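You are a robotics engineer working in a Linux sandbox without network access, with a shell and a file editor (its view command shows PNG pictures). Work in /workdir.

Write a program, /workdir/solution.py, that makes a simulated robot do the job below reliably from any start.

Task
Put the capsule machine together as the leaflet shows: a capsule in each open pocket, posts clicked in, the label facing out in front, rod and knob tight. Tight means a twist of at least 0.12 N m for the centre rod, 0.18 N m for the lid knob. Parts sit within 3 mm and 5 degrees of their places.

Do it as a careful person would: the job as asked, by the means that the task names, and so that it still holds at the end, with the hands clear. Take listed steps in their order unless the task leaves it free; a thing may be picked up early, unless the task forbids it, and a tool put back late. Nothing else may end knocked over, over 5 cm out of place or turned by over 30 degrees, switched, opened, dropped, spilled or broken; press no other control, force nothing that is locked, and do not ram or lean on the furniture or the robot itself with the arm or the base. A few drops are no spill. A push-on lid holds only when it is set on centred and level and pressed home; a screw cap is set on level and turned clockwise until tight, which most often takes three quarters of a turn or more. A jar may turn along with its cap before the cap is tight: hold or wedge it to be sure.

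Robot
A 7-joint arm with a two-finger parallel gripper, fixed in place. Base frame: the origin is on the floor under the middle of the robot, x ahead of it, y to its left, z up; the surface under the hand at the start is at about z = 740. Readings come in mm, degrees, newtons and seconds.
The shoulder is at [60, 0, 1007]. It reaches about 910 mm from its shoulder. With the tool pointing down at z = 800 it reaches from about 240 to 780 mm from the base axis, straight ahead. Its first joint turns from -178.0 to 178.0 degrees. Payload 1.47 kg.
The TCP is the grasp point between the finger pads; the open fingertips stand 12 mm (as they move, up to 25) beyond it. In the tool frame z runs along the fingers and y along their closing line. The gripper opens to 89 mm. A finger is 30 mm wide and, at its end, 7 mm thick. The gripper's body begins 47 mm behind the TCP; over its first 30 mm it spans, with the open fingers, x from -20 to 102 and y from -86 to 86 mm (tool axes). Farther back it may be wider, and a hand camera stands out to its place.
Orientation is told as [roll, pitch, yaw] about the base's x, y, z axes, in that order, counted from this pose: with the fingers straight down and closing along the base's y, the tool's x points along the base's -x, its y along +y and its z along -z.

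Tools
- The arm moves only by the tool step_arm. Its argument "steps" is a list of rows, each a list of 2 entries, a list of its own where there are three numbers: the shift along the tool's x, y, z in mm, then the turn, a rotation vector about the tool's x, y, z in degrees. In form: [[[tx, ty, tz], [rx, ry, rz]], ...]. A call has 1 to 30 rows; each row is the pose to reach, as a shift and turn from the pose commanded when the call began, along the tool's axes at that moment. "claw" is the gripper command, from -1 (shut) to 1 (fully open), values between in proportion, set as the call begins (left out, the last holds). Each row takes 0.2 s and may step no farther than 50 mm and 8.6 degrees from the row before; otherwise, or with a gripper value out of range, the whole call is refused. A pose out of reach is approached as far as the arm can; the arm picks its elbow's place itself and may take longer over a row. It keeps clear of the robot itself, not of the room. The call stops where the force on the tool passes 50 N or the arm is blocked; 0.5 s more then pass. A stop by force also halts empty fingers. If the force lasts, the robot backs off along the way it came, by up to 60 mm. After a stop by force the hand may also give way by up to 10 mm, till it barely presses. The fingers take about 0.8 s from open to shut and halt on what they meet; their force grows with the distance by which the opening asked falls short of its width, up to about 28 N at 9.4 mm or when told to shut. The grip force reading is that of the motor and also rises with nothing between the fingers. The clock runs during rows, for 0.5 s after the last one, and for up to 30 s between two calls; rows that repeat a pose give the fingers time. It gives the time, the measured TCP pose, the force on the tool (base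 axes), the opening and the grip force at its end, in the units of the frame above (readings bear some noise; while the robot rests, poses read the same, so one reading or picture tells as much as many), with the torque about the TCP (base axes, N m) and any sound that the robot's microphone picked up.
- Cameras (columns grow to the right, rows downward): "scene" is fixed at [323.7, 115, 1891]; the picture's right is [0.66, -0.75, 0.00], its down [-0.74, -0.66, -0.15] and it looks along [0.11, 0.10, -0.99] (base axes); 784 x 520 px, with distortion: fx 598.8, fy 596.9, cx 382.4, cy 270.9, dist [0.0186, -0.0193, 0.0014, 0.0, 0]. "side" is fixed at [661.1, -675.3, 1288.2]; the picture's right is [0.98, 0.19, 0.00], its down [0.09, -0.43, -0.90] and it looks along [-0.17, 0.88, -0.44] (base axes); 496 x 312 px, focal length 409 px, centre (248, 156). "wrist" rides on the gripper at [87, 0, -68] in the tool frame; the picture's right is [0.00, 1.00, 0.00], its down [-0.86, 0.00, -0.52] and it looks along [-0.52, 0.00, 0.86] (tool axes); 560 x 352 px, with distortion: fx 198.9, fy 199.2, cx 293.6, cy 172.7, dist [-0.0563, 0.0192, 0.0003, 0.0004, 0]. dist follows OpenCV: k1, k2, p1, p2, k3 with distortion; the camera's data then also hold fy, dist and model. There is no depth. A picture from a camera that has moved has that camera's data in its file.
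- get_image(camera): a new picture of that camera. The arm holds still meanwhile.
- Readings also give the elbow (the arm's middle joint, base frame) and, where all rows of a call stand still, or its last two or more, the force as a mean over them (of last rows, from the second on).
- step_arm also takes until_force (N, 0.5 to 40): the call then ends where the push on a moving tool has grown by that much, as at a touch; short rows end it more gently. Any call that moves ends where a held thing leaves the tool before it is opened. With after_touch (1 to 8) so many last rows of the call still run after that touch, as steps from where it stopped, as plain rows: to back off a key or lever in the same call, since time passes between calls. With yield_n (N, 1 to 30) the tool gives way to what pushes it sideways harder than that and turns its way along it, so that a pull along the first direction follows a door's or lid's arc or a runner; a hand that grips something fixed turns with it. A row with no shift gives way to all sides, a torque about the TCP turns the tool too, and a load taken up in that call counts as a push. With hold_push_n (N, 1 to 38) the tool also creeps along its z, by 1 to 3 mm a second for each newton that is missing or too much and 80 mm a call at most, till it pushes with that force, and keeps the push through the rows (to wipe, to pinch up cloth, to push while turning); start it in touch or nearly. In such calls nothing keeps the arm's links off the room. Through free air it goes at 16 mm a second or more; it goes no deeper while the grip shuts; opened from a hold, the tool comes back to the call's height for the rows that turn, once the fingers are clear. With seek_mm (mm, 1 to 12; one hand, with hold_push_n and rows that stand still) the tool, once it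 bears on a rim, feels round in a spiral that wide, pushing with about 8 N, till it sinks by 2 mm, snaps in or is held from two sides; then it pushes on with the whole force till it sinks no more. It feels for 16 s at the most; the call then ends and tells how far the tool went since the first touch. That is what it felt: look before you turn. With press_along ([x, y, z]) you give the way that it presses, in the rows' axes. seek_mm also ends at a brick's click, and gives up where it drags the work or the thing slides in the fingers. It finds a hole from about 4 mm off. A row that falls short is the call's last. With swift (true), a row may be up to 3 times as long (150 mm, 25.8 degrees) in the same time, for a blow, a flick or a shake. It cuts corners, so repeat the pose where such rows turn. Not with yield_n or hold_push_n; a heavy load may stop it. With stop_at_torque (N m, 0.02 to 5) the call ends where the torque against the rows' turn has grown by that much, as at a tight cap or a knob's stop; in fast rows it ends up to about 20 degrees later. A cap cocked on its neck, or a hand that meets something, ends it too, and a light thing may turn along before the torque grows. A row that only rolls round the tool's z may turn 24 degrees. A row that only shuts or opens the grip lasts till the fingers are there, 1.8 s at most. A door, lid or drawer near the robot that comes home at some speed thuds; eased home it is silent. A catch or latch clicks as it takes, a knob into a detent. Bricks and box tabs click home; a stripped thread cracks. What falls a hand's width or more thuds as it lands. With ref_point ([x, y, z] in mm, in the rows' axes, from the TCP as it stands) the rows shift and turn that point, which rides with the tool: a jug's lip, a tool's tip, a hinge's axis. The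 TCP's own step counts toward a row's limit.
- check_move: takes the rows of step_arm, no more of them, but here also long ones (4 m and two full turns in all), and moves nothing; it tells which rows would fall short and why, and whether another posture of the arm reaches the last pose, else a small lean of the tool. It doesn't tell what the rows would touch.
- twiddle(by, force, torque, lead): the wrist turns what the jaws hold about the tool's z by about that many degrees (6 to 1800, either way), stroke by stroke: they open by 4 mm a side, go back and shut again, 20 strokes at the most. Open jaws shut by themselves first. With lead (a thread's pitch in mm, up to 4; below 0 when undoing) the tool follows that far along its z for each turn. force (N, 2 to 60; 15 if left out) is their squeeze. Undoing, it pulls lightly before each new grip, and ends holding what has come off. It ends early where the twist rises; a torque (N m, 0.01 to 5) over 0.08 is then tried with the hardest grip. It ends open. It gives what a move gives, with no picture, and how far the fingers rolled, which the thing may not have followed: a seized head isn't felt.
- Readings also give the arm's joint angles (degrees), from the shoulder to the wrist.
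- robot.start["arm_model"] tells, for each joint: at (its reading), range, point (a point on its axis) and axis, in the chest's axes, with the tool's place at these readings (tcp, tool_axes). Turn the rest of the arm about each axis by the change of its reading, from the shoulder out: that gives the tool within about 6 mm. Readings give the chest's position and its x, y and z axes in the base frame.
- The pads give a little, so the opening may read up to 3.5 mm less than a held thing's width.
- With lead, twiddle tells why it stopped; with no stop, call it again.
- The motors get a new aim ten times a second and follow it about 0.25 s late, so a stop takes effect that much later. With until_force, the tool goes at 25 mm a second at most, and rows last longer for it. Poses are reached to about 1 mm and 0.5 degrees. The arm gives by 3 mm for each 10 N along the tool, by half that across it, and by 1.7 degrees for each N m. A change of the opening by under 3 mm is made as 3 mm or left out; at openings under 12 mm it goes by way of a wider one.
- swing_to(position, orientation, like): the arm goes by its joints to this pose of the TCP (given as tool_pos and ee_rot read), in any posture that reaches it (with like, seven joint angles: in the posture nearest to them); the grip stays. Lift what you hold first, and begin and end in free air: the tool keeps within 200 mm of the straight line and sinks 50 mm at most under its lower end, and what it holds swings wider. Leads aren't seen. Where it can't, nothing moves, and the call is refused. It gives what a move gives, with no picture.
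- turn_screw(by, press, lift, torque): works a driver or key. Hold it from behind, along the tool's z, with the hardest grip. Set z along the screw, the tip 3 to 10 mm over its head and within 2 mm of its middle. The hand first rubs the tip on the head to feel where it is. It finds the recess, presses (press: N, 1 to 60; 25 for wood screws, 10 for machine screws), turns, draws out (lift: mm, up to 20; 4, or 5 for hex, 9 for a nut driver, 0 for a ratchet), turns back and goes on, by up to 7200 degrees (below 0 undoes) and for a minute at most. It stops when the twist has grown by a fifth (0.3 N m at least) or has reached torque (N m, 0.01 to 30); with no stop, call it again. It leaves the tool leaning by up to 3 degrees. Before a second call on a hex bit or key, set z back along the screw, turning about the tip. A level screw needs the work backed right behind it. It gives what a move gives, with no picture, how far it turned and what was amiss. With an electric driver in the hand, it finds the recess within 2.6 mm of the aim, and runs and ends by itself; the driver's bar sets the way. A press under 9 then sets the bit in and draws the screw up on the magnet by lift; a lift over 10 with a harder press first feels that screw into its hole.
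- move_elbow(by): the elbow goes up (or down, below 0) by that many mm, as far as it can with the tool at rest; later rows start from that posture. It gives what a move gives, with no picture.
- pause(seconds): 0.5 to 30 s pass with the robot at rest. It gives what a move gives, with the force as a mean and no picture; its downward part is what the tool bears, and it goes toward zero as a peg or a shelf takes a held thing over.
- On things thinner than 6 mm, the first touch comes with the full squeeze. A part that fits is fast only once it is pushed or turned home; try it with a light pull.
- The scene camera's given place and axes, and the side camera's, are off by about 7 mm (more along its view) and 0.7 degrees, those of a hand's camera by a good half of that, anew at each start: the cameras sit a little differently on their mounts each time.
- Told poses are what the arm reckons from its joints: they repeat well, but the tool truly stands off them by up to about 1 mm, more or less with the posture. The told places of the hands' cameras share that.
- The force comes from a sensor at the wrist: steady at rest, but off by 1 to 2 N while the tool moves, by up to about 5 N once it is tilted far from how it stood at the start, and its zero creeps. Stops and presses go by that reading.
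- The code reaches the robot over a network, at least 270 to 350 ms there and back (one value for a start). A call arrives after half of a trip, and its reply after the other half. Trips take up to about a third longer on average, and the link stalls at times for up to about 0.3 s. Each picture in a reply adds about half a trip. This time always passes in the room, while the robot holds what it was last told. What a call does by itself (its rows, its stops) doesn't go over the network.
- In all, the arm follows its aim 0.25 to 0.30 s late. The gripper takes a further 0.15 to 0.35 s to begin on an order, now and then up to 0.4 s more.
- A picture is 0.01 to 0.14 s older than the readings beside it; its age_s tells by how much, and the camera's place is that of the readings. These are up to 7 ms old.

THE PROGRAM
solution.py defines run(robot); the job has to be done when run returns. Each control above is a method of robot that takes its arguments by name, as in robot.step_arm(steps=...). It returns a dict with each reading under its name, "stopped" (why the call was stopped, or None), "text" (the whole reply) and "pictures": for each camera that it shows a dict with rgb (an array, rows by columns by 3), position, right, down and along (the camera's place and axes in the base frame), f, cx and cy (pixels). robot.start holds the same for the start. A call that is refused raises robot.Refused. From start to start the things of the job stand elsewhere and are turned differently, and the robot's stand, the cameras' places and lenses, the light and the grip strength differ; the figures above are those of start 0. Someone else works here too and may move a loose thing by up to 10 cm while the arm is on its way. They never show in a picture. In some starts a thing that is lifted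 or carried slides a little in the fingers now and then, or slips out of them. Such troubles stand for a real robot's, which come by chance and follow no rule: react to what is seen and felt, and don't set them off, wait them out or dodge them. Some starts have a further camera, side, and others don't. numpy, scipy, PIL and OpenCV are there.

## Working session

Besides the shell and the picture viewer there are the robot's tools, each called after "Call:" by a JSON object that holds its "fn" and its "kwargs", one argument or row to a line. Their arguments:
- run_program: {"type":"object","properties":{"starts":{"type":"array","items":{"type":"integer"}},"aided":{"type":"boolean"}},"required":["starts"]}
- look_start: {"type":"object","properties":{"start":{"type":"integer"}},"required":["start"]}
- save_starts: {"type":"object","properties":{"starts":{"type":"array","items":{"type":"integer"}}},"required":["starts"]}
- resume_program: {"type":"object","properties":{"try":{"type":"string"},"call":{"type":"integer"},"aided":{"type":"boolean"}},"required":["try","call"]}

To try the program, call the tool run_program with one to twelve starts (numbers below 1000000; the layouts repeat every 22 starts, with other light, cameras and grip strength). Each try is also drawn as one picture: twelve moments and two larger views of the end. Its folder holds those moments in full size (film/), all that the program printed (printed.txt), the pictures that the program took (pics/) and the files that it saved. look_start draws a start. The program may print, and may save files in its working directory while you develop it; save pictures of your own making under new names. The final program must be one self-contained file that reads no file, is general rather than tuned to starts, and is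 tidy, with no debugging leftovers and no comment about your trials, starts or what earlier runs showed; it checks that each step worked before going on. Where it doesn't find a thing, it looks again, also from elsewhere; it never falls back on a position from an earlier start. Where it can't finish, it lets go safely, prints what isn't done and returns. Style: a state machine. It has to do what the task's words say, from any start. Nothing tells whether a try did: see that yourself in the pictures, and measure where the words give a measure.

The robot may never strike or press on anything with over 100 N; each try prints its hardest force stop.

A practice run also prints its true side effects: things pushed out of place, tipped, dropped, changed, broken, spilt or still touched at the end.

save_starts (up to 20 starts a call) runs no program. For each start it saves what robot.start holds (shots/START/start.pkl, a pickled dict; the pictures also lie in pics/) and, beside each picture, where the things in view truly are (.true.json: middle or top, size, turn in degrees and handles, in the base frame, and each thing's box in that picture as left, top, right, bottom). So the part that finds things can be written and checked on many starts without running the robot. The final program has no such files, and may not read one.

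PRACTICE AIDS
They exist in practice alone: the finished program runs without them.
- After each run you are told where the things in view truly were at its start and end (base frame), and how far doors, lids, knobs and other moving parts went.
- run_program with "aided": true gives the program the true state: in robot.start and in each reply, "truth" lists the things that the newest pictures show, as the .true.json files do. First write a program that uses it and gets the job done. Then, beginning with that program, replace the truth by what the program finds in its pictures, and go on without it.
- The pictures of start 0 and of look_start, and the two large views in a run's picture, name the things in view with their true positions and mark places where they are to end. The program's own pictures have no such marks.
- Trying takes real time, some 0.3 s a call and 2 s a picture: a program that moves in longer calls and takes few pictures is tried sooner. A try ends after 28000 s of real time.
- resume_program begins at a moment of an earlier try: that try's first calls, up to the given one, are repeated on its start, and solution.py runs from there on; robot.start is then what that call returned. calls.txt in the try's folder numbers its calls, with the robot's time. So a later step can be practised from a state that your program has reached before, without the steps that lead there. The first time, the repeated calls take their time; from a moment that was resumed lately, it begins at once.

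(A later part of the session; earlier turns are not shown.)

```bash
cd /workdir && head -n 400 dev/src/7_job.py
```

```text
# ---------------------------------------------------------------- the parts and where they are

DECK_TOP = 99.0
THREAD_PITCH = 1.0
SEEN = 0.45    # the least quality of a fit that counts where a thing is expected
SURE = 0.6     # and where it is not


class Part:
    def __init__(self, name, shape, place=None, slot=None, base=None, symmetry=None):
        self.name, self.shape = name, shape
        self.place = place    # where it belongs, in the body's frame
        self.seat = place     # where it was seen to sit, in the body's frame
        self.slot = slot      # where it waits, in the rack's frame
        self.base = base      # the part with some play that it goes onto
        self.symmetry = shape.symmetry if symmetry is None else symmetry
        self.pose = None      # in the base frame, while it is not in the machine
        self.seated = False
        self.done = False


def leaflet_order():
    deck = Part("deck plate", DECK, frame(z=DECK_TOP - 5))
    wheel = Part("capsule wheel", WHEEL, frame(z=DECK_TOP), base=deck)
    lid = Part("lid", LID, frame(z=193))
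    return [
        Part("coin drawer", DRAWER, frame(-32, -12, 10)),
        Part("coin mechanism", MECHANISM, frame(-30, -72.6, 42)),
        deck,
        wheel,
        Part("brush plate", BRUSH, frame(38, 0, DECK_TOP), base=deck),
        *[Part(f"capsule {i}", CAPSULE, frame(*POCKETS[i], DECK_TOP), base=wheel) for i in (1, 2, 3)],
        Part("centre rod", ROD, frame(z=71), ROD_SLOT, base=deck),
        *[Part(f"post {i + 1}", POST, frame(*SOCKETS[i], 88), POST_SLOTS[i]) for i in range(4)],
        Part("front pane", PANE, frame(0, -71, 100), PANE_SLOTS[0], symmetry=1),
        *[Part(f"plain pane {i}", PANE, frame(yaw=90 * i) @ frame(0, -71, 100), PANE_SLOTS[i])
          for i in (1, 2, 3)],
        lid,
        Part("lid knob", KNOB, frame(z=218.6), base=lid),
    ]


def stands_on_table(pose):
    return tilt_of(pose) < 4 and abs(pose[2, 3] - TABLE) < 2.5


class Scene:
    """What is known about the things on the table."""

    def __init__(self):
        self.table = None
        self.body, self.leaflet = Part("machine body", BODY), Part("leaflet", LEAFLET)
        self.rack = Part("rack", RACK)
        self.parts = leaflet_order()
        self.everything = [self.body, self.leaflet, self.rack, Part("brush stand", STAND), *self.parts]

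    def things(self, *left_out):
        return [(p.shape, self.body.pose @ p.seat if p.seated else p.pose)
                for p in self.everything if p.pose is not None and p not in left_out]

    def place_of(self, part):
        play = part.base.seat @ inverse(part.base.place) if part.base else np.eye(4)
        return self.body.pose @ play @ part.place

    def slots_for(self, part):
        return [self.rack.pose @ p.slot for p in self.parts if p.shape is part.shape and p.slot is not None]

    def in_rack(self, part, pose):
        return tilt_of(pose) < 9 and any(gap(pose, slot)[0] < 6 for slot in self.slots_for(part))

    def free_slots(self, part):
        taken = [rider.pose for rider in self.riders(self.rack) if rider is not part]
        return [slot for slot in self.slots_for(part) if all(gap(slot, pose)[0] > 6 for pose in taken)]

    def riders(self, thing):
        if thing is self.rack:
            return [p for p in self.parts if not p.seated and p.pose is not None and self.in_rack(p, p.pose)]
        return [p for p in self.parts if p.seated and thing is self.body]

    def put(self, thing, pose):
        """Notes a thing's new pose; what stands in the rack goes along with it."""
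        if thing is self.rack and thing.pose is not None:
            pose = min(look_alikes(pose, 2), key=lambda alike: gap(alike, thing.pose)[1])
            for rider in self.riders(thing):
                rider.pose = pose @ inverse(thing.pose) @ rider.pose
        thing.pose = pose

    def take_stock(self, pictures, shapes=tuple(PATCHES), left_out=None):
        """Finds whatever stands on the table and does not show where it is believed to be."""
        for shape, thing in itertools.product(shapes, self.everything):
            if thing.shape is not shape or thing.seated or thing is left_out or (shape is BODY and self.is_covered()):
                continue
            others, needed = self.things(thing, left_out, *self.riders(thing)), SEEN
            if thing.pose is not None:
                views = by_view(pictures, thing.pose[:3, 3])
                pose, quality = locate(views, shape, [thing.pose], 6, others=others) if views else (thing.pose, 1.0)
                if quality > SEEN:
                    self.put(thing, thing.pose if thing is self.body and gap(pose, thing.pose)[0] < 2 else pose)
                    continue
                needed = max(SEEN, quality + 0.2)
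            found = sightings(pictures, shape, self.table, others)
            log(f"stock {thing.name} {show(found[0][0]) if found else None} q {[round(q, 2) for _, q in found[:3]]}")  #D
            if found and found[0][1] > needed:
                self.put(thing, facing_front(pictures, found[0][0]) if thing is self.body else found[0][0])

    def is_covered(self):
        return any(part.seated for part in self.parts if part.shape is LID)

    def fill_rack(self, pictures):
        """Tells from the label, if that shows, which way the rack stands and where its contents are."""
        options = list(itertools.product(look_alikes(self.rack.pose, 2), PANE_SLOTS, look_alikes(np.eye(4), 2)))
        shares = [label_share(pictures, rack @ slot @ turn) for rack, slot, turn in options]
        log(f"label {np.argmax(shares)} {np.sort(np.round(shares, 2))[-2:]}")  #D
        if max(shares) < 0.15:
            return False
        self.rack.pose, slot, turn = options[np.argmax(shares)]
        slots = [slot @ turn, *(other for other in PANE_SLOTS if other is not slot)]
        for pane, slot in zip((p for p in self.parts if p.shape is PANE), slots):
            pane.slot = slot
        for part in self.parts:
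            if part.slot is not None:
                part.pose = self.rack.pose @ part.slot
        return True

    def track(self, thing, pictures, part):
        """Follows small shifts of the body or the rack; tells whether it is still there, as far as that shows."""
        if self.is_covered() or (part.shape is LID and len(pictures) == 1):
            return True
        pose, quality = refine(pictures, BODY if thing is self.body else SLOTTED_RACK, thing.pose,
                               (2, 2, 0, 0, 0, 1), self.things(thing), reaches=(5, 3, 2, 1.5, 1.2))
        log(f"body q {quality:.2f} {thing.name} {show(inverse(thing.pose) @ pose)}")  #D
        if quality > SEEN:
            self.put(thing, pose)
        return quality > SEEN or len(by_view(pictures, thing.pose[:3, 3] + thing.shape.height * UP)) == 0

    def measure(self, pictures, part, guess):
        """Fits a loose part near a pose, with as much freedom as its way of resting leaves it."""
        shape, others = part.shape, self.things(part)
        if part.slot is not None and tilt_of(guess) < 7:
            level = TABLE + part.slot[2, 3] if self.in_rack(part, guess) else guess[2, 3]
            foot = frame(*carry(guess, [0, 0, 7])[:2], level + 7, yaw_of(guess))
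            if shape is PANE:
                leaning = [foot @ frame(roll=lean) @ frame(z=-7) for lean in np.arange(-6.5, 6.6, 0.5)]
                starts, spread = search(pictures[0], shape, leaning, 1, 8), (2, 0.7, 0, 1, 0, 1)
            else:
                starts, spread = search(pictures[0], shape, [foot @ frame(z=-7)], 9), (3, 3, 0, 1, 1, 2)
            pose, quality = max((refine(pictures, shape, start, spread, others, foot, (2, 1.5, 1.2, 1.2))
                                 for start in starts), key=lambda fit: fit[1], default=(guess, 0.0))
            if shape is not PANE:
                pose = frame(*carry(pose, [0, 0, shape.height - 13])[:2], level, yaw_of(pose))
        else:
            level = stands_on_table(guess) and shape is not BRUSH
            start = frame(*guess[:2, 3], TABLE, yaw_of(guess)) if level else guess
            middle = frame(*carry(start, shape.middle))
            starts = [middle @ frame(yaw=turn) @ inverse(middle) @ start for turn in (0, -5, 5, -10, 10)]
            pose, quality = locate(pictures, shape, starts, 8, ON_TABLE if level else ANY_WAY, others)
        if len(pictures) > 1:
            free = refine(pictures, shape, pose, (4, 4, 4, 3, 3, 3), others, reaches=(5, 4, 3, 2, 1.5, 1.2))
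            pose, quality = free if free[1] > max(quality + 0.15, SURE) else (pose, quality)
        if not part.symmetry:
            pose = pose @ frame(yaw=yaw_of(inverse(pose) @ guess))
        return pose, quality

    def sits_in_place(self, pictures, part):
        """Whether the pictures show a part at its place; if so, notes just how it sits."""
        place, proud = self.place_of(part), HANDLING[part.shape].proud
        spread, others = (2, 2, 0, 0, 0, 3 * bool(part.symmetry)), self.things(part)
        starts = [shifted(place, rise * UP) for rise in np.linspace(proud, 0, int(proud / 2) + 1)]
        starts += search(pictures[0], part.shape, starts, 3)
        pose, quality = max((refine(pictures, part.shape, start, spread, others) for start in starts),
                            key=lambda fit: fit[1] - 0.03 * np.linalg.norm((fit[0] - place)[:2, 3]))
        log(f"placed q {quality:.2f} {show(inverse(place) @ pose)}", pictures, [(part.shape, pose)])  #D
        pose[2, 3] = place[2, 3]
        distance, angle = gap(pose, place)
        part.seated = quality > SEEN and distance < 3 + bool(proud) and angle < 6
        if part.seated:
            part.seat, part.pose = inverse(self.body.pose) @ pose, pose
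        return part.seated

    def likeliest(self, pictures, part, guesses, decoys):
        """The best fit near any of guesses. Edges of other things don't count, nor do poses within them."""
        shape, others = part.shape, self.things(part)
        masks = {picture: unexplained(picture, others, self.table) for picture in pictures}
        best = None, 0.0
        for guess in guesses:
            views = by_view(pictures, carry(guess, shape.middle))[:3]
            if not views:
                continue
            pose, quality = self.measure(views, part, guess)
            points = [carry(pose, visible_edges(p, shape, pose, others)[0]) for p in views]
            own = np.concatenate([p.lookup(masks[p], p.project(shown)) for p, shown in zip(views, points)])
            skin = carry(pose, shape.skin)
            support = min(distance_to(skin, others, 30).min(), skin[:, 2].min() - TABLE)
            quality *= min(1.0, own.sum() / (0.5 * len(own) + 10)) * np.interp(support, [-6, -2, 8, 20], [0.3, 1, 1, 0.3])
            quality *= 0.7 ** sum(np.linalg.norm(carry(pose, shape.middle) - decoy) < 10 for decoy in decoys)
            best = max(best, (pose, quality), key=lambda fit: fit[1])
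        return best

    def seek(self, pictures, part, decoys, random):
        """The likeliest pose of a part that may be anywhere, and its quality."""
        for rider in self.riders(self.rack):
            views = by_view(pictures, carry(rider.pose, rider.shape.middle))[:3]
            pose, quality = self.measure(views, rider, rider.pose) if views and rider is not part else (None, 0.0)
            if quality > SEEN and self.in_rack(rider, pose):
                rider.pose = pose
        shape, others = part.shape, self.things(part)
        guesses = [shifted(self.place_of(part), HANDLING[shape].proud * UP), *self.free_slots(part)]
        if part.pose is not None:
            guesses.append(part.pose)
        if part.slot is None:
            guesses += [pose for pose, _ in sightings(pictures, shape, self.table, others)[:3]]
        pose, quality = self.likeliest(pictures, part, guesses, decoys)
        if quality < 0.75:
            hunted = self.likeliest(pictures, part, hunt(pictures, shape, self.table, others, random), decoys)
            pose, quality = hunted if hunted[1] > quality + 0.05 else (pose, quality)
        log(f"search {quality:.2f} {pose is not None and show(pose)}", pictures, [(shape, pose)] * (pose is not None))  #D
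        return pose, quality

    def way_round(self, pictures, part):
        """Which way round a found part lies, and the quality of the fit."""
        pose, quality = self.likeliest(pictures, part, flips(part.shape, part.pose), [])
        if part.shape is PANE and pose is not None:
            worth = (lambda flip: label_match(pictures, flip)) if part.symmetry == 1 else (lambda flip: flip[2, 2])
            pose = max(flips(PANE, pose), key=worth)
        log(f"confirm {quality:.2f} {pose is not None and show(pose)}", pictures, [(part.shape, pose)] * (pose is not None))  #D
        return pose, quality

# ---------------------------------------------------------------- the state machine

PATIENCE = 10    # setbacks with one part before the job is given up
HOVER = 16.0    # height over the first rim at which a carried part is measured
PECKS = [np.zeros(3), *(radius * heading(360 * k / count + 180 * (k % 2))
                        for radius, count in ((0.9, 4), (1.5, 8), (2.4, 12)) for k in range(count))]


class Job:
    """Each state is a method that returns the next state; a Setback leads to the state recover."""

    def __init__(self, robot):
        self.robot, self.arm, self.scene = robot, Arm(robot), Scene()
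        self.random = np.random.default_rng(0)
        self.part = None         # the part that is being fitted
        self.setbacks = 0        # with this part
        self.mishaps = 0         # setbacks since it was last picked up
        self.last_seen = None    # a point near which it should be
        self.decoys = []         # points at which something else looked like it
        self.grip = None
        self.held = None         # its pose in the tool's frame
        self.first_held = None   # the same as the fingers shut
        self.wall = None         # the side of the rack at which a flat pane lies
        self.source = None       # the pose from which it was taken
        self.turn = None         # which of its place's look-alike turns it goes to
        self.aside = None        # the pose at which it is put down instead, for a new grip
        self.misfit = False      # it has to come out of its place again

    def run(self):
        state = self.survey
        while state is not None:
            try:
                state = state()
            except (Setback, self.robot.Refused) as trouble:
                log("SETBACK")  #D
                print(f"{self.part.name if self.part else 'survey'}: {trouble}")
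                self.setbacks += 1
                state = self.recover if self.setbacks <= PATIENCE + 4 else None
        left = [part.name for part in self.scene.parts if not part.done]
        print("Not done: " + ", ".join(left) if left else "The capsule machine is assembled.")

    # ---- states

    def survey(self):
        """Looks over the table, calibrates the hand camera on the machine body and finds the parts."""
        arm, scene = self.arm, self.scene
        arm.camera.correction = np.eye(4)
        pictures = self.sweep()
        scene.table = table_outline(pictures)
        if scene.table is None:
            raise Setback("the table does not show")
        found = [fit for picture in pictures for fit in sightings([picture], BODY, scene.table, [])]
        body, support = calibrate(pictures, max(found, key=lambda fit: fit[1])[0]) if found else (None, 0.0)
        if support < SEEN:
            raise Setback("the machine body does not show")
        scene.body.pose = body
        scene.leaflet.pose = find_leaflet(pictures, scene.table, arm.kinematics.shoulder)
        scene.take_stock(pictures, [RACK])
        if scene.rack.pose is None:
            raise Setback("the rack does not show")
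        if not scene.fill_rack(pictures):
            loaded = [*scene.things(), (Shape([box(143, 80, 0, 170)]), scene.rack.pose)]
            pictures += [arm.look_at(carry(side, [0, 0, 80]), 300, yaw_of(side) + 90, loaded, pitches=(-20, -10, -30))
                         for side in look_alikes(scene.rack.pose, 2)]
            if not scene.fill_rack(pictures):
                raise Setback("the label does not show")
        pictures += self.look_around(carry(body, [0, 0, 100]), 200, (135, 45, -45, -135))
        body, support = calibrate(pictures, body)
        if support < 0.6:
            raise Setback("the machine body does not show clearly")
        scene.body.pose = facing_front(pictures, body)
        log(f"calibrated {support:.2f} {show(arm.camera.correction)} body {show(scene.body.pose)} leaflet {scene.leaflet.pose is not None}")  #D
        scene.take_stock(pictures)
        return self.next_part

    def next_part(self):
        if self.part is not None:
            self.part.done = True
        checkpoint(self)  #D
        self.part = next((part for part in self.scene.parts if not part.done), None)
        if self.part is None:
            return self.finish
        log(f"=== {self.part.name}")  #D
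        self.setbacks, self.decoys, self.misfit, self.arm.sounds = 0, [], False, ""
        self.last_seen = None if self.part.pose is None else self.part.pose[:3, 3]
        return self.find if self.part.pose is None else self.approach

    def find(self):
        """Looks for the part all over the table and where it was last seen, then closely at what is found."""
        part, scene = self.part, self.scene
        wide = self.sweep()
        scene.take_stock(wide, left_out=part)
        close = [] if self.last_seen is None else self.look_closely()
        if self.sits_right(close):
            return self.secure
        part.pose, quality = scene.seek(close + wide, part, self.decoys, self.random)
        if quality < SEEN - 0.1:
            part.pose = None
            raise Setback("it does not show anywhere")
        middle = carry(part.pose, part.shape.middle)
        if not close or np.linalg.norm((middle - self.last_seen)[:2]) > 50:
            before, self.last_seen = self.last_seen, middle
            close = self.look_closely()
            self.last_seen = before
            if self.sits_right(close):
                return self.secure
        part.pose, quality = scene.way_round(close, part)
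        if quality < SURE - 0.025 * self.setbacks:
            part.pose = None
            self.decoys.append(middle)
            raise Setback("what looked like it is something else")
        self.last_seen = middle
        return self.approach

    def approach(self):
        """Measures the part from close by, and plans how to take it."""
        part, arm, scene = self.part, self.arm, self.scene
        if not self.plan(grips(part.shape)):
            return self.slide
        tool = part.pose @ self.grip.tool
        point, yaw = carry(tool, self.grip.pinch[:3, 3]), yaw_of(tool @ frame(yaw=90)) - 90
        yaws = [yaw]
        if part.shape is BRUSH or not stands_on_table(part.pose):
            yaws.insert(0, yaw + np.copysign(75, (arm.kinematics.azimuth(point) - yaw) % 360 - 180))
        pictures = [arm.look_at(point, 170, each, scene.things()) for each in yaws][::-1]
        if scene.in_rack(part, part.pose):
            scene.track(scene.rack, pictures, part)
        pose, quality = scene.measure(pictures, part, part.pose)
        log(f"close q {quality:.2f} change {show(inverse(part.pose) @ pose)} at {show(pose)}", pictures, [(part.shape, pose)])  #D
        if quality < SEEN + 0.05 - 0.03 * self.setbacks:
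            raise Setback("it is not where it was seen")
        distance, angle = gap(part.pose, pose)
        part.pose, self.last_seen = pose, carry(pose, part.shape.middle)
        if (distance > 3 or angle > 4 or tilt_of(pose) > TIPPED) and not self.plan(grips(part.shape)):
            return self.slide
        return self.grasp

    def slide(self):
        """Draws a part that cannot be gripped along by its top: a flat pane to the rack, others into the open."""
        part, arm, scene = self.part, self.arm, self.scene
        shape, others = part.shape, scene.things(part)
        middle = carry(part.pose, shape.middle)
        spots = free_spots(scene.table, arm.kinematics.shoulder, others, middle, 8)
        is_flat = shape is PANE and abs(part.pose[2, 1]) > 0.7
        if is_flat:
            turns = [flip for flip in flips(PANE, part.pose) if flip[2, 1] * part.pose[2, 1] > 0][:part.symmetry]
            options = list(itertools.product(filter(self.can_raise_at, walls(scene.rack.pose)), turns))
            for wall, pose in options:
                offset = inverse(laid_at(wall, pose, 6)) @ pose
                if (abs(offset[:3, 3]) < (20, 4, 12)).all() and abs(turn_of(offset)).max() < 7:
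                    part.pose, self.wall = pose, wall @ frame(carry(inverse(wall), middle)[0])
                    return self.raise_pane
            ways = [sliding_way(shape, pose, laid_at(wall, pose, 6), via) for wall, pose in options
                    for via in (middle, carry(wall, [0, -95, 0]), *spots)]
        else:
            goals = [shifted(part.pose, 70 * unit((spot - middle)[:2])) for spot in spots]
            ways = [sliding_way(shape, part.pose, goal, middle) for goal in goals]
        skin = carry(part.pose, shape.skin)
        top = middle + 2 * UP if is_flat else skin[skin[:, 2] > skin[:, 2].max() - 3].mean(0)
        opening = 60 * is_flat
        for way in sorted(ways, key=lambda each: hindrance(shape, each, others))[:6]:
            tools = pressing_way(arm.kinematics, way @ inverse(way[0]), top, opening, others)
            if tools is not None:
                break
        else:
            raise Setback("there is no way to grip it")
        log(f"slide {len(way)} hindrance {hindrance(shape, way, others)} to {show(way[-1])}")  #D
        arm.set_jaws(opening)
        arm.travel(shifted(tools[0], 30 * UP), scene.things())
        arm.move(shifted(tools[0], -6 * UP), 2, until_force=3)
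        for first in range(1, len(tools), 30):
            rows = [shifted(tool, (arm.aim - tool)[2, 3] * UP) for tool in tools[first:first + 30]]
            arm.follow(rows, hold_push_n=4)
```

```bash
cd /workdir && tail -n +401 dev/src/7_job.py
```

```text
            log(f"slid {gap(arm.pose, rows[-1])} F {arm.reply['ft_force']}")  #D
        part.pose, self.last_seen = way[-1], carry(way[-1], shape.middle)
        self.withdraw(30)
        raise Setback("it was slid to where it can be gripped")

    def raise_pane(self):
        """Pushes a flat pane against the rack, lifts its top edge with one pad and shuts the fingers on it."""
        part, arm, scene, wall = self.part, self.arm, self.scene, self.wall
        things = scene.things()
        part.pose = wall @ RAISED_PANE @ frame(yaw=180 * (part.pose[2, 1] < 0))
        if not self.plan(grips(PANE)[:2]):
            raise Setback("there is no way to raise it")
        tool = part.pose @ self.grip.tool
        outside = raising_pose(wall, tool, 125, 0, RAISING_WAY[0][2])
        arm.set_jaws(RAISING_OPENING)
        arm.travel(shifted(outside, 12 * UP), things)
        arm.move(shifted(outside, -3 * UP), 0.6, until_force=1.5)
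        level = arm.pose[2, 3] + 0.2
        way = [raising_pose(wall, tool, *station) for station in RAISING_WAY]
        for pose in (outside, way[0]):
            pose[2, 3] = level
        arm.move(outside)
        arm.move(way[0], 2, until_force=8)
        log(f"pushed {carry(inverse(wall), arm.pose[:3, 3]).round(1)} F {arm.reply['ft_force']}", [arm.picture()])  #D
        arm.follow([row for a, b in zip(way, [*way[1:], tool]) for row in between(a, b, 3, 2)], until_force=15)
        log(f"raised {gap(arm.pose, tool)} F {arm.reply['ft_force']}", [arm.picture()], [(PANE, part.pose)])  #D
        self.shut_on(self.grip)
        return self.lift

    def grasp(self):
        self.close_on(self.part.pose, self.grip)
        return self.lift

    def lift(self):
        part, arm = self.part, self.arm
        self.source, self.mishaps, self.misfit = part.pose, 0, False
        miss = carry(inverse(arm.pose), (part.pose @ self.grip.tool)[:3, 3])
        self.held = self.first_held = frame(miss[0], 0, miss[2]) @ inverse(self.grip.tool)
        arm.gripped = arm.opening
        log(f"grip w {arm.opening} F {arm.reply['ft_force']} miss {miss.round(1)}")  #D
        if not arm.move(shifted(arm.aim, HANDLING[part.shape].draw * UP), 10):
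            raise Setback("it does not come up")
        return self.bring

    def bring(self):
        """Carries the part over its goal, and measures there how it sits in the hand."""
        part, arm, scene = self.part, self.arm, self.scene
        hover = shifted(self.goal() @ inverse(self.held), (self.catches()[0] + HOVER) * UP)
        arm.travel(hover, scene.things(part), carry(self.held, part.shape.skin))
        picture = arm.picture()
        self.held = fit_in_hand(picture, part.shape, self.first_held, self.grip.pinch, 0.7 if self.mishaps else 2)
        part.pose = picture.tool @ self.held
        if self.aside is None and not scene.track(scene.body, [picture], part):
            self.mishaps += 1
            raise Setback("the machine is not where it was")
        if self.aside is not None and scene.in_rack(part, self.aside):
            slot = inverse(scene.rack.pose) @ self.aside
            scene.track(scene.rack, [picture], part)
            self.aside = scene.rack.pose @ slot
        return self.insert

    def insert(self):
        """Lowers the part by feel; where it catches on a rim, tries again a little to the side."""
        part, arm, handling = self.part, self.arm, HANDLING[self.part.shape]
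        goal, catches = self.goal(), np.array(self.catches())
        slack = 6 if self.aside is not None else 12 if part.shape is PANE else handling.proud + 3.3
        stretch = (3, 0.7, 0) if part.shape is PANE else (1, 1, 0)
        height = catches[0] + HOVER - 3
        for peck in PECKS[:13 if self.setbacks == 0 else None]:
            target = shifted(goal @ inverse(self.held), carry(frame(yaw=yaw_of(goal)), peck * stretch))
            start = shifted(target, height * UP)
            lifted = shifted(arm.aim, max(start[2, 3] - arm.aim[2, 3], 0) * UP)
            arm.follow([*between(arm.aim, lifted, 10, 5), *between(lifted, start, 10, 3)])
            height = self.sink(target, catches, 4)
            if height > slack and abs(catches - height).min() > 4:
                height = self.sink(target, catches, 11)
            log(f"sunk {show(inverse(goal) @ arm.pose @ self.held)} F {arm.reply['ft_force']} M {arm.reply['moment']}")  #D
            if height < -5:
                raise Setback("it meets nothing where its seat should be")
            if height < slack:
                break
            height += 3.5
        else:
            raise Setback("it does not go in")
        in_line = np.linalg.norm((arm.pose - goal)[:2, 3]) < 2 and tilt_of(arm.pose @ POINT_DOWN) < 2
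        return self.screw if handling.torque and in_line and self.aside is None else self.release

    def release(self):
        self.let_go()
        self.arm.set_jaws(self.grip.loose)
        self.withdraw(self.grip.depth + 20)
        if self.aside is None:
            return self.check
        raise Setback("it was put down for a new grip")

    def check(self):
        picture = self.arm.picture()
        self.scene.track(self.scene.body, [picture], self.part)
        if not self.scene.sits_in_place([picture], self.part):
            raise Setback("it does not show in its place")
        return self.secure

    def secure(self):
        if HANDLING[self.part.shape].torque:
            return self.screw
        return self.click if self.part.shape is POST else self.next_part

    def click(self):
        """Presses on the post with the shut fingers, harder step by step, till it is heard to click."""
        arm = self.arm
        before = self.feel_top()
        for _ in range(12):
            if "snap" in arm.sounds or "click" in arm.sounds or arm.reply["ft_force"][2] > 40:
                break
            arm.move(shifted(arm.aim, -3 * UP), 1.5)
        log(f"press F {arm.reply['ft_force']} {arm.pose[2, 3]:.1f} {arm.sounds}")  #D
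        after = self.feel_top(again=True)
        self.withdraw(20)
        if after > 2.5 or not ("snap" in arm.sounds or "click" in arm.sounds or after < max(before - 1, 0.8)):
            self.misfit = after > 4 or self.setbacks % 2 == 1
            raise Setback("it does not click in")
        return self.next_part

    def screw(self):
        """Turns the rod or the knob by its top, stroke by stroke, till it is hard to turn."""
        part, arm, handling = self.part, self.arm, HANDLING[self.part.shape]
        if arm.gripped:
            self.let_go()
            part.seated = True
        else:
            rise = self.feel_top()
            self.withdraw(20)
            self.take_in_place(grips(part.shape)[:1], rise)
        for _ in range(int(handling.proud / THREAD_PITCH / 2.5) + 3):
            arm.call("twiddle", by=900, lead=THREAD_PITCH, torque=handling.torque)
            log(f"twiddle {arm.pose[2, 3]:.1f} {extra(arm.reply)}")  #D
            if arm.stopped:
                break
        verdict = arm.stopped
        arm.set_jaws(self.grip.loose)
        self.withdraw(self.grip.depth + 20)
        self.scene.track(self.scene.body, [arm.picture()], part)
        rise = self.feel_top()
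        self.withdraw(20)
        if rise > 2.2:
            self.take_in_place(grips(part.shape)[:1], rise)
            self.misfit = bool(verdict) or rise > handling.proud - 1
            if verdict:
                arm.call("twiddle", by=-900, lead=-THREAD_PITCH)
            raise Setback("it does not screw down")
        return self.tighten

    def tighten(self):
        """Gives the last twist in small steps, and measures it at rest. The rod's thin shaft would
        slip in the fingers, so it is taken by its collar."""
        arm, shape = self.arm, self.part.shape
        asked = HANDLING[shape].torque
        collar = [Grip(ROD, frame(z=72, pitch=tilt), 22, -np.sign(tilt) * 9, 6) for tilt in (-40, -50, 55)]
        self.grip, pose = self.station(collar if shape is ROD else grips(shape)[:9], 0)
        self.reach_round(pose, self.grip)
        axis = frame(*carry(arm.pose, self.grip.pinch[:3, 3]))
        zero, torques = arm.torque_about(axis), [0.0]
        self.shut_on(self.grip)
        while len(torques) < 30 and min(torques[-2:]) < asked + 0.06 and torques[-1] < asked + 0.12:
            arm.follow([axis @ frame(yaw=-turn) @ inverse(axis) @ arm.aim for turn in (0.5, 1, 1)])
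            torques.append(arm.torque_about(axis) - zero)
        arm.set_jaws(self.grip.loose)
        torque = max(torques) - max(arm.torque_about(axis) - zero, 0)
        log(f"torques {np.round(torques, 2).tolist()} zero {zero:.2f} {arm.torque_about(axis):.2f} -> {torque:.2f}")  #D
        self.withdraw(self.grip.depth + 20)
        if torque < asked + 0.03:
            raise Setback("it is not tight yet")
        print(f"{self.part.name}: tight at {torque:.2f} N m")
        return self.next_part

    def recover(self):
        """With the part in hand, tries once more and then puts it back; else draws back and looks anew."""
        arm = self.arm
        if arm.gripped:
            self.mishaps += 1
            if self.mishaps > 1 or self.setbacks > PATIENCE:
                self.aside = self.resting_place()
            if self.mishaps < 5 and self.setbacks < PATIENCE + 3:
                return self.bring
            arm.move(shifted(arm.aim, (TABLE - arm.aim[2, 3]) * UP), 4, until_force=4)
        if self.held is not None:
            self.let_go()
        if arm.opening < WIDE_OPEN - 5:
            arm.set_jaws(max(arm.opening + 7, 14))
            self.withdraw(45)
        if self.setbacks > PATIENCE:
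            return self.finish
        return self.survey if self.part is None else self.find

    def finish(self):
        pose = self.arm.raised(self.arm.aim, TABLE + 380)[0]
        if pose is not None:
            self.arm.move(pose)

    # ---- what the states share

    def sweep(self):
        """Pictures of the whole table from high up, from a little elsewhere after each setback."""
        arm = self.arm
        overview = Picture(self.robot.start["pictures"]["scene"], Camera())
        green = overview.on_level(np.argwhere(overview.colours["green"])[::20, ::-1], TABLE)
        ahead = np.percentile(arm.kinematics.azimuth(green), [3, 97]).mean() + (0, 8, -8)[self.setbacks % 3]
        side = np.copysign(36, arm.kinematics.azimuth(arm.pose[:3, 3]) - ahead)
        pictures = []
        for azimuth in (ahead + side, ahead, ahead - side):
            eye = arm.kinematics.shoulder + 475 * heading(azimuth)
            pose = frame(*eye[:2], TABLE + 440, azimuth + 180, 33) @ POINT_DOWN @ frame(*-arm.camera.mount[:3, 3])
            room = room_for(hand(WIDE_OPEN).skin, [pose], self.scene.things())[0]
            arm.travel(shifted(pose, max(TRAVEL_ROOM + 5 - room, 0) * UP), self.scene.things())
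            pictures.append(arm.picture())
        return pictures

    def look_around(self, point, distance, turns):
        facing = self.arm.kinematics.azimuth(point) + 180
        return [self.arm.look_at(point, distance, facing + turn, self.scene.things(), pitches=(15, 0, 30, 50, 70))
                for turn in turns]

    def look_closely(self):
        spot = grounded([self.last_seen], self.scene.things(self.part))[0] + 20 * UP
        return self.look_around(spot, 250, 25 * (self.setbacks % 3 - 1) + np.array([100, 0, -100]))

    def sits_right(self, pictures):
        """Whether close pictures show the part in its place after all."""
        part, scene = self.part, self.scene
        part.seated = False
        views = [p for p in pictures if np.linalg.norm((p.pose - scene.place_of(part))[:2, 3]) < 170]
        return (len(views) > 1 and scene.track(scene.body, views, part)
                and not self.misfit and scene.sits_in_place(views, part))

    def stopovers(self):
        """Lists of poses at which the part may be put down, the handiest kind first."""
        part, scene = self.part, self.scene
        yield [pose for slot in scene.free_slots(part) for pose in look_alikes(slot, part.shape.symmetry)]
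        points = free_spots(scene.table, self.arm.kinematics.shoulder, scene.things(part), part.pose[:3, 3])
        sides = [frame(pitch=pitch, roll=roll) for pitch, roll in ((90, 0), (-90, 0), (0, 90), (0, -90))]
        for attitudes in ([np.eye(4)] * (part.slot is None), sides * (part.shape is not PANE)):
            yield [laid_on(part.shape, point, frame(yaw=yaw) @ attitude)
                   for point, yaw, attitude in itertools.product(points, range(0, 360, 45), attitudes)]

    def plan(self, options):
        """Chooses a grip that leads to the part's place or, failing that, to a spot for a new grip."""
        part, scene, handling = self.part, self.scene, HANDLING[self.part.shape]
        sources, place = look_alikes(part.pose, part.symmetry), scene.place_of(part)

        def choice(targets, rise):
            return choose_grip(self.arm.kinematics, part.shape, options, sources, targets, rise, scene.things(part))

        direct = choice(look_alikes(place, part.symmetry), handling.catches[0] + HOVER)
        detours = (choice(targets, handling.draw + 5) for targets in self.stopovers() if targets)
        chosen = direct or next(filter(None, detours), None)
        if chosen:
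            self.grip, part.pose, target = chosen
            self.turn, self.aside = inverse(place) @ target, None if direct else target
        return bool(chosen)

    def resting_place(self):
        """Where to put down a part that does not go in; after a failure there, anywhere in the open."""
        part, scene, kinematics = self.part, self.scene, self.arm.kinematics
        others, rise = scene.things(part), HANDLING[part.shape].draw + 5
        for poses in itertools.islice(filter(None, self.stopovers()), self.mishaps // 4, None):
            pose = best_station(kinematics, poses, self.grip, self.grip.loose, rise, others)[1]
            if pose is not None:
                return pose
        return laid_on(part.shape, free_spots(scene.table, kinematics.shoulder, others, part.pose[:3, 3])[0], self.source)

    def can_raise_at(self, wall):
        grip, scene = grips(PANE)[0], self.scene
        raised = look_alikes(wall @ RAISED_PANE, 2)
        ground = carry(wall, [[x, y, 5] for x, y in itertools.product((-70, 0, 70), (-20, -80, -140))])
        return (min(inside(scene.table, point) for point in ground) > 10
                and distance_to(ground, scene.things(self.part, scene.rack)).min() > 30
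                and best_station(self.arm.kinematics, raised, grip, RAISING_OPENING, -60, scene.things(self.part))[1]
                is not None)

    def goal(self):
        return self.scene.place_of(self.part) @ self.turn if self.aside is None else self.aside

    def catches(self):
        handling = HANDLING[self.part.shape]
        return handling.catches if self.aside is None else (handling.draw - 12,)

    def reach_round(self, pose, grip):
        """Slides the open fingers onto a part at a pose."""
        arm, tool = self.arm, pose @ grip.tool
        arm.set_jaws(grip.wide)
        arm.travel(tool @ frame(z=-grip.depth - 12), self.scene.things())
        if not arm.move(tool, 4, until_force=6) and gap(arm.pose, tool)[0] > 3:
            raise Setback("the fingers ran into something")

    def shut_on(self, grip):
        self.arm.set_jaws(0)
        if abs(self.arm.opening - grip.width) > 1.5 + 0.05 * grip.width:
            raise Setback(f"the fingers shut to {self.arm.opening} mm instead of {grip.width} mm")

    def close_on(self, pose, grip):
        self.reach_round(pose, grip)
        self.shut_on(grip)

    def station(self, options, rise):
        """The first of some grips that reaches the part in its place, and the part's pose for it."""
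        poses = look_alikes(shifted(self.scene.body.pose @ self.part.seat, rise * UP), self.part.symmetry)
        for grip in options:
            pose = best_station(self.arm.kinematics, poses, grip, grip.wide, 15, self.scene.things(self.part))[1]
            if pose is not None:
                return grip, pose
        raise Setback("it cannot be reached in its place")

    def take_in_place(self, options, rise):
        self.grip, pose = self.station(options, rise)
        self.close_on(pose, self.grip)

    def feel_top(self, again=False):
        """Sets the shut fingertips on the part and tells how far it stands over its place."""
        arm, shape = self.arm, self.part.shape
        if again:
            arm.move(shifted(arm.pose, 4 * UP))
        else:
            self.grip, pose = self.station(fingertips_on(shape), 0)
            arm.set_jaws(0)
            arm.travel(shifted(pose @ self.grip.tool, (HANDLING[shape].proud + 8) * UP), self.scene.things())
        arm.move(shifted(arm.aim, -24 * UP), 1.2, until_force=3.5)
        rise = (arm.pose @ self.grip.pinch - self.scene.place_of(self.part))[2, 3] - shape.height
        log(f"top {rise:.1f} F {arm.reply['ft_force']} lean {tilt_of(arm.pose @ POINT_DOWN):.0f}")  #D
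        if rise < -4:
            raise Setback("it is not in its place")
        return rise

    def sink(self, target, catches, force):
        """Goes down till the push has grown by force, slowly near each rim; tells the height over target."""
        heights = [self.arm.aim[2, 3] - target[2, 3]]
        while heights[-1] > -8:
            near_rim = abs(np.r_[catches, HANDLING[self.part.shape].proud] - heights[-1] + 3).min() < 6
            heights.append(heights[-1] - (1.5 if near_rim else 4))
        if len(heights) > 1:
            self.arm.follow([shifted(target, height * UP) for height in heights[1:]], until_force=force)
        return self.arm.pose[2, 3] - target[2, 3]

    def let_go(self):
        """Notes that the part no longer rides with the hand."""
        self.part.pose = self.arm.pose @ self.held
        self.last_seen = carry(self.part.pose, self.part.shape.middle)
        if not self.arm.gripped:
            self.part.pose = None
        self.arm.gripped, self.held = 0.0, None

    def withdraw(self, distance):
        """Draws the fingers back and opens them wide as soon as there is room."""
        arm = self.arm
        back = arm.aim @ frame(z=-distance)
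        higher = [shifted(back, rise * UP) for rise in range(20, 160, 20)]
        room = room_for(hand(WIDE_OPEN).skin, higher, self.scene.things())
        arm.follow([*between(arm.aim, back, 15, 5), *between(back, higher[np.argmax(room > 5)], 20, 5)])
        arm.set_jaws(WIDE_OPEN)


def run(robot):
    return debug_run(robot)  #D
    Job(robot).run()
```

```bash
cd /workdir && ls dev runs && cat dev/debug.py dev/ev.py dev/build.py dev/ed.py dev/t6.py dev/sec.sh dev/t3.py; nproc; free -g
```

```text
dev:
a.py
b0.py
build.py
cal0.npy
cam.py
crop.py
debug.py
ed.py
ev.py
kin.py
leaflet.png
lg.sh
lg2.sh
lib0.py
m1.py
m2.py
m3.py
m4.py
m5.py
m6.py
m7.py
m8.py
meas.py
mont.py
names.py
ov.py
p0.pkl
sec.sh
slips.py
sr.py
src
src_v1
src_v2
t1.py
t2.py
t3.py
t4.py
t5.py
t6.py
t7.py
truth.py
x1.py
x2.py

runs:
002_start1
004_start0
005_start0
006_start0
007_start0
008_start22
008_start23
008_start24
008_start25
008_start26
008_start27
008_start28
008_start29
008_start30
008_start31
008_start32
009_start0
010_start0
010_start1
010_start2
010_start3
011_start2
012_start2
013_start2
014_start0
015_start10
015_start11
015_start12
015_start13
015_start15
015_start18
015_start4
015_start5
015_start6
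015_start7
015_start8
015_start9
016_start9
017_start36
018_start36
019_start38
020_start36
020_start39
020_start41
020_start42
020_start43
020_start44
020_start45
020_start46
020_start47
020_start48
020_start55
020_start57


# ---- debug
import pickle,re,time,traceback,base64,zlib
SHAPES={k:v for k,v in list(globals().items()) if isinstance(v,Shape)}
NAME={id(v):k for k,v in SHAPES.items()}
class Spy:
    def __init__(s,robot): s.r=robot; s.n=0; s.clock=0; s.start=robot.start; s.Refused=robot.Refused
    def __getattr__(s,k):
        def f(**kw):
            s.n+=1; r=getattr(s.r,k)(**kw); s.truth=r.get('truth'); s.clock=r.get('clock',s.clock)
            if k!='get_image':
                TRACE.append(f"{s.n} {k} { {a:(b if a!='steps' else (len(b),b[-1])) for a,b in kw.items() if a not in('like','position','orientation')} } -> t {r.get('clock')} {r.get('tool_pos')} {r.get('ee_rot')} F {r.get('ft_force')} M {r.get('moment')} w {r.get('gripper_width')} q {r.get('joint angles')} {extra(r)}")
                if 'heard' in r['text'] or (r['stopped'] and 'as was asked' not in r['stopped']): log('  ! '+k+' '+extra(r))
            return r
        return f
TRACE=[];SPY=None;EV=[]
def extra(r):
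    skip=('clock','tool_pos','ee_rot','ft_force','moment','gripper_','joint angles','elbow','chest','joints allow')
    return ' | '.join(l for l in r['text'].split('\n') if not l.startswith(skip)).replace('the force on the tool changed by as much as was asked','TOUCH').replace("; the commanded pose now lies on the row's line, as far along as the tool got",'')
def show(p):
    e=angles_of(p)
    return '['+' '.join(f'{v:.1f}' for v in p[:3,3])+' / '+' '.join(f'{v:.1f}' for v in e)+']'
def overlay(p,fits,k=2):
    im=cv2.resize(np.clip(p.rgb*125,0,255).astype(np.uint8),None,fx=k,fy=k,interpolation=cv2.INTER_CUBIC)
    for (sh,pose),c in zip(fits,itertools.cycle([(0,255,0),(0,255,255),(255,0,255)])):
        pts=visible_edges(p,sh,pose)[0];px=p.project(carry(pose,pts));px=px[p.lookup(p.clear,px)>0]
        for u,v in (px+.5)*k-.5: im[int(round(v)),int(round(u))]=c
    return im
def log(s,pictures=(),fits=()):
    LOG.append(f'{SPY.n}@{SPY.clock:.0f} {s}'.replace('np.float64','').replace('np.float32',''))
    for p in pictures:
        n=getattr(p,'n',0)
        cv2.imwrite(f'o{n:03d}_{s.split()[0]}.jpg',overlay(p,fits)[...,::-1],[1,93,cv2.IMWRITE_JPEG_SAMPLING_FACTOR,cv2.IMWRITE_JPEG_SAMPLING_FACTOR_444])
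        EV.append(dict(n=n,tag=s.split()[0],part=JOB.part and JOB.part.name,told=p.told,opening=p.opening,mount=p.camera.mount,corr=p.camera.correction,fits=[(NAME.get(id(a)),b) for a,b in fits],things=[(NAME.get(id(a)),b) for a,b in JOB.scene.things(JOB.part)],held=getattr(JOB,'held',None),parts=[{k:v for k,v in vars(q).items() if k not in('shape','base')} for q in JOB.scene.everything],last_seen=JOB.last_seen,table=JOB.scene.table,truth=getattr(p,'truth',None),pinch=getattr(getattr(JOB,'grip',None),'pinch',None)))
_pic=Arm.picture
def _p(s):
    p=_pic(s);p.n=SPY.n;p.truth=SPY.truth;return p
Arm.picture=_p
def checkpoint(job):
    sc=job.scene
    st=dict(parts=[{k:v for k,v in vars(p).items() if k not in('shape','base')} for p in sc.everything],table=sc.table,kin=vars(job.arm.kinematics),cam=vars(job.arm.camera),aim=job.arm.aim,reply={k:v for k,v in job.arm.reply.items() if k not in('pictures','truth')},n=SPY.n)
    pickle.dump(st,open(f'cp{SPY.n:03d}.pkl','wb'))
    if ONLY is not None: sc.parts.sort(key=lambda p: not any(o in p.name for o in ONLY))
    nxt=next((p for p in sc.parts if not p.done),None)
    if ONLY is not None and nxt and not any(o in nxt.name for o in ONLY): raise StopIteration
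_fin=Job.finish
def _finish(s):
    if SKIP and s.part is not None and s.part.shape not in (DECK,WHEEL,ROD,LID):
        log('SKIPPED '+s.part.name);s.part.seated=False;return s.next_part
    return _fin(s)
Job.finish=_finish
def debug_run(robot):
    global SPY,JOB
    SPY=Spy(robot);t0=time.process_time()
    try:
        if RESUME:
            st=pickle.loads(zlib.decompress(base64.b64decode(RESUME)));SPY.n=st['n']
            SPY.start=SPY.get_image(camera='scene')
            def init(a,robot):
                a.robot=robot;a.gripped=0.0;a.sounds='';a.kinematics=Kinematics.__new__(Kinematics);vars(a.kinematics).update(st['kin']);a.camera=Camera();vars(a.camera).update(st['cam']);a.take_note(robot.pause(seconds=0.5));a.aim=st['aim'] if gap(st['aim'],a.pose)[0]<2 else a.pose
            Arm.__init__=init
            JOB=Job(SPY);JOB.scene.table=st['table'] if 'table' in st else st['job']['table']
            for p in JOB.scene.everything:
                d=[d for d in st['parts'] if d['name']==p.name][0];vars(p).update({k:v for k,v in d.items() if k!='place'})
                if d.get('fitted'): p.seated=p.done=True
            JOB.survey=JOB.next_part
        else: JOB=Job(SPY)
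        JOB.run()
    except StopIteration: pass
    except Exception: LOG.append(traceback.format_exc());_print(LOG[-1])
    print(f'END calls {SPY.n} clock {SPY.clock:.0f} cpu {time.process_time()-t0:.0f}')
    open('trace.txt','w').write('\n'.join(TRACE));open('log.txt','w').write('\n'.join(LOG));pickle.dump(EV,open('ev.pkl','wb'))
LOG=[];_print=print
def print(s): LOG.append(s);_print(s[:110])
import glob,sys,json,time,pickle
exec('\n'.join(open(f).read() for f in sorted(glob.glob('/workdir/dev/src/*.py'))))
exec(open('/workdir/dev/debug.py').read())
print=_print
def log(s,*a): print(s)
from cam import load
from mont import mont
np.set_printoptions(precision=2,suppress=True,linewidth=200)
class Run:
    def __init__(s,name):
        s.d=glob.glob(f'/workdir/runs/{name}' if '_' in name else f'/workdir/runs/{name}_*')[0];s.ev=pickle.load(open(s.d+'/ev.pkl','rb'))
        s.files=sorted(glob.glob(s.d+'/pics/*wrist.png'));s.pos=np.array([json.load(open(f[:-3]+'json'))['position'] for f in s.files])
        s.cam=Camera(s.ev[0]['mount']);s.cam.correction=s.ev[-1]['corr']
    def e(s,n): return [e for e in s.ev if e['n']==n][-1]
    def pic(s,n):
        e=s.e(n);i=np.linalg.norm(s.pos-e['told'][:3,3],axis=1).argmin();return Picture(load(s.files[i]),s.cam,e['opening'])
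    def raw(s,i,o=88.8): return Picture(load(s.files[i]),s.cam,o)
    def things(s,n): return [(SHAPES[a],b) for a,b in s.e(n)['things']]
    def cp(s,i=0): return {p['name']:p for p in pickle.load(open(sorted(glob.glob(s.d+'/cp*.pkl'))[i],'rb'))['parts']}
def ortho(p,pose,x0,x1,y0,y1,k=6):
    X,Y=np.meshgrid(np.arange(x0,x1,1/k),np.arange(y1,y0,-1/k));px=p.project(carry(pose,np.dstack([X,Y,0*X]))).astype(np.float32)
    im=np.clip(cv2.remap(p.rgb,px[...,0],px[...,1],cv2.INTER_CUBIC)*125,0,255).astype(np.uint8)
    for x in range(-200,200,10):
        for y in range(-200,300,10):
            if x0<x<x1 and y0<y<y1: cv2.circle(im,(int((x-x0)*k),int((y1-y)*k)),2 if x%50==0 and y%50==0 else 1,(255,0,255),-1)
    return im
def job_at(r,n):
    """a Job without robot, in the state of event n"""
    e=r.e(n);cps=sorted(glob.glob(r.d+'/cp*.pkl'),key=lambda f:int(f.split('cp')[-1][:-4]))
    st=pickle.load(open([f for f in cps if int(f.split('cp')[-1][:-4])<n][-1],'rb'))
    j=Job.__new__(Job);j.scene=sc=Scene();j.arm=a=Arm.__new__(Arm);a.kinematics=Kinematics.__new__(Kinematics);vars(a.kinematics).update(st['kin']);a.camera=r.cam
    sc.table=e['table'];j.random=np.random.default_rng(0);j.decoys=[];j.setbacks=j.mishaps=0;j.misfit=False
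    for p in sc.everything:
        d=[d for d in (e.get('parts') or st['parts']) if d['name']==p.name][0];vars(p).update({k:v for k,v in d.items() if k not in('place','symmetry')})
    j.part=[p for p in sc.parts if p.name==e['part']][0]
    if 'parts' not in e:
        L=[p for p in sc.everything if p.pose is not None and p is not j.part]
        if len(L)==len(e['things']):
            for p,(a_,b) in zip(L,e['things']): p.pose=b
    return j
def group(r,n,tag):
    """pictures logged with one log line"""
    i=[k for k,e in enumerate(r.ev) if e['n']==n and e['tag']==tag][0];ns=[n]
    while i>0 and r.ev[i-1]['tag']==tag and len(ns)<{'search':6,'confirm':3}.get(tag,2) and abs(r.ev[i-1]['n']-ns[0])<7: i-=1;ns.insert(0,r.ev[i]['n'])
    return [r.pic(k) for k in ns]
# build.py [final] [only=a,b] [resume=path]
import sys,glob,base64,zlib
A=dict((a.split('=')+[1])[:2] for a in sys.argv[1:])
s='\n\n\n'.join(open(f).read().strip('\n') for f in sorted(glob.glob('/workdir/dev/src/*.py')))+'\n'
if 'final' in A: s=''.join(l for l in s.splitlines(True) if not l.rstrip().endswith('#D'))
else:
    s+=open('/workdir/dev/debug.py').read()+f"ONLY={A['only'].split(',') if 'only' in A else None}\nRESUME={base64.b64encode(zlib.compress(open(A['resume'],'rb').read())) if 'resume' in A else None}\n"
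    s+=f"SKIP={'skip' in A}\n"+(f"PATIENCE={A['skip']}\n" if 'skip' in A else '')
    if 'add' in A: s+=open(A['add']).read()
compile(s,'solution.py','exec');open('/workdir/solution.py','w').write(s);print(len(s.splitlines()),'lines')
import glob
def rep(a,b,cnt=1):
    hits=[f for f in glob.glob('/workdir/dev/src/*.py') if a in open(f).read()]
    assert len(hits)==1,(hits,a)
    s=open(hits[0]).read();assert s.count(a)==cnt,(s.count(a),a);open(hits[0],'w').write(s.replace(a,b))
def repdef(name,new):
    import re
    pat=re.compile(r'^( *)(def|class) '+name+r'\b.*\n(?:(?:\1 +.*)?\n)*',re.M)
    hits=[f for f in glob.glob('/workdir/dev/src/*.py') if pat.search(open(f).read())]
    assert len(hits)==1,(hits,name)
    s=open(hits[0]).read();assert len(pat.findall(s))==1,name;m=pat.search(s)
    open(hits[0],'w').write(s[:m.start()]+(new.strip('\n')+('\n\n' if m.group(1) else '\n\n\n') if new else '')+s[m.end():])
from ev import *
TN={'DRAWER':'coin drawer','MECHANISM':'coin mechanism','DECK':'deck plate','WHEEL':'capsule wheel','BRUSH':'brush plate','CAPSULE':'toy capsule','POST':'corner post','PANE':'pane','LID':'machine lid','ROD':'rod','KNOB':'knob'}
def true_of(e,name,pose):
    sh=SHAPES[name];c=carry(pose,sh.middle)
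    T=e['truth'];T=T['things'] if isinstance(T,dict) else T
    T=[t for t in (T or []) if TN[name] in t['name']]
    if not T: return None,c
    return min(T,key=lambda t:np.linalg.norm(t['centre']-c)),c
if __name__=='__main__':
  for s in sys.argv[2:]:
    R=Run(f'{sys.argv[1]}_start{s}');print('##',s)
    for e in R.ev:
        if e['tag']!='inhand': continue
        tool=e['told']@inverse(e['mount']);name=e['fits'][0][0];pose=tool@e['held']
        t,c=true_of(e,name,pose)
        if t is None: print(e['n'],name,'-');continue
        d=(t['centre']-c)@tool[:3,:3]
        print(e['n'],name[:4],d.round(1),'tilt',t['tilt'],int(tilt_of(pose)),'h',int(tilt_of(tool@POINT_DOWN)),end=' | ')
    print()
#!/bin/bash
# sec.sh run part [width] [full]
bash /workdir/dev/lg${4-2}.sh $1 ${3:-150} | awk -v a="=== $2" '{i=index($0,a)} i&&(i+length(a)-1==length($0)){f=1;print;next} /===/{f=0} f'
# offline planner feasibility on all layouts
import glob,sys,json,time,pickle
exec('\n'.join(open(f).read() for f in sorted(glob.glob('src/[1-6]*.py'))))
from truth import things as TT
def log(s): global LAST; LAST=s
show=lambda p:""
NM={'machine body':BODY,'machine lid':LID,'capsule wheel':WHEEL,'deck plate':DECK,'brush plate':BRUSH,'coin drawer':DRAWER,'toy capsule':CAPSULE,'coin mechanism':MECHANISM}
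OFF={BODY:(0,-2.5,50),MECHANISM:(0,-6.3,29)}
for s in map(int,sys.argv[1:]):
    t0=time.time();T=TT(s);K=Kinematics(pickle.load(open(f'../shots/{s}/start.pkl','rb')))
    W={}
    for t in T:
        if t['name'] in NM:
            sh=NM[t['name']];W.setdefault(sh,[]).append(frame(*t['centre'],t['yaw'],-t['tilt'])@inverse(frame(*OFF.get(sh,(0,0,sh.height/2)))))
        if t['name']=='front pane': rack=frame(*t['centre'][:2],740,t['yaw'])@frame(-62.5,60)
    body=W[BODY][0]
    parts=[('dr',DRAWER,W[DRAWER][0],frame(-32,-12,10)),('me',MECHANISM,W[MECHANISM][0],frame(-30,-72.6,42)),('de',DECK,W[DECK][0],frame(z=94)),('wh',WHEEL,W[WHEEL][0],frame(z=99)),('br',BRUSH,W[BRUSH][0],frame(38,0,99))]
    parts+=[('c',CAPSULE,c,frame(*p,99)) for c,p in zip(W[CAPSULE],POCKETS[1:])]+[('rod',ROD,rack@frame(-87.4,-58,8),frame(z=69))]
    parts+=[('po',POST,rack@frame(*c,10),frame(*p,88)) for c,p in zip(oblong(27.5,27.5,-84.9,22.5),SOCKETS)]
    parts+=[('pa',PANE,rack@frame(62.5,y,8),frame(yaw=a)@frame(0,-71,100)) for y,a in zip((-57,-19,19,57),(0,90,180,270))]+[('lid',LID,W[LID][0],frame(z=194))]
    out=f'{s}'
    for i,(n,sh,pose,pl) in enumerate(parts):
        th=[(BODY,body),(RACK,rack)]+[(p[1],body@p[3]) for p in parts[:i]]+[(p[1],p[2]) for p in parts[i+1:]]
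        sym=1 if n=='pa' and parts[i-1][0]=='po' else sh.symmetry
        r=choose_grip(K,sh,grips(sh),look_alikes(pose,sym),look_alikes(body@pl,sym),HANDLING[sh].catches[0]+16,th)
        w=LAST.split()
        if r is None: out+=f' {n}:NONE'
        elif float(w[2])<17 or r[0].cost: out+=f' {n}:{w[2]}/t{tilt_of(r[0].tool@POINT_DOWN):.0f}/c{r[0].cost:.0f}/a{r[0].pinch[0,3]:.0f}/y{yaw_of(inverse(body)@r[2]):.0f}'
    print(out,f'({time.time()-t0:.0f}s)')
2
               total        used        free      shared  buff/cache   available
Mem:               3           0           3           0           0           3
Swap:              0           0           0
```

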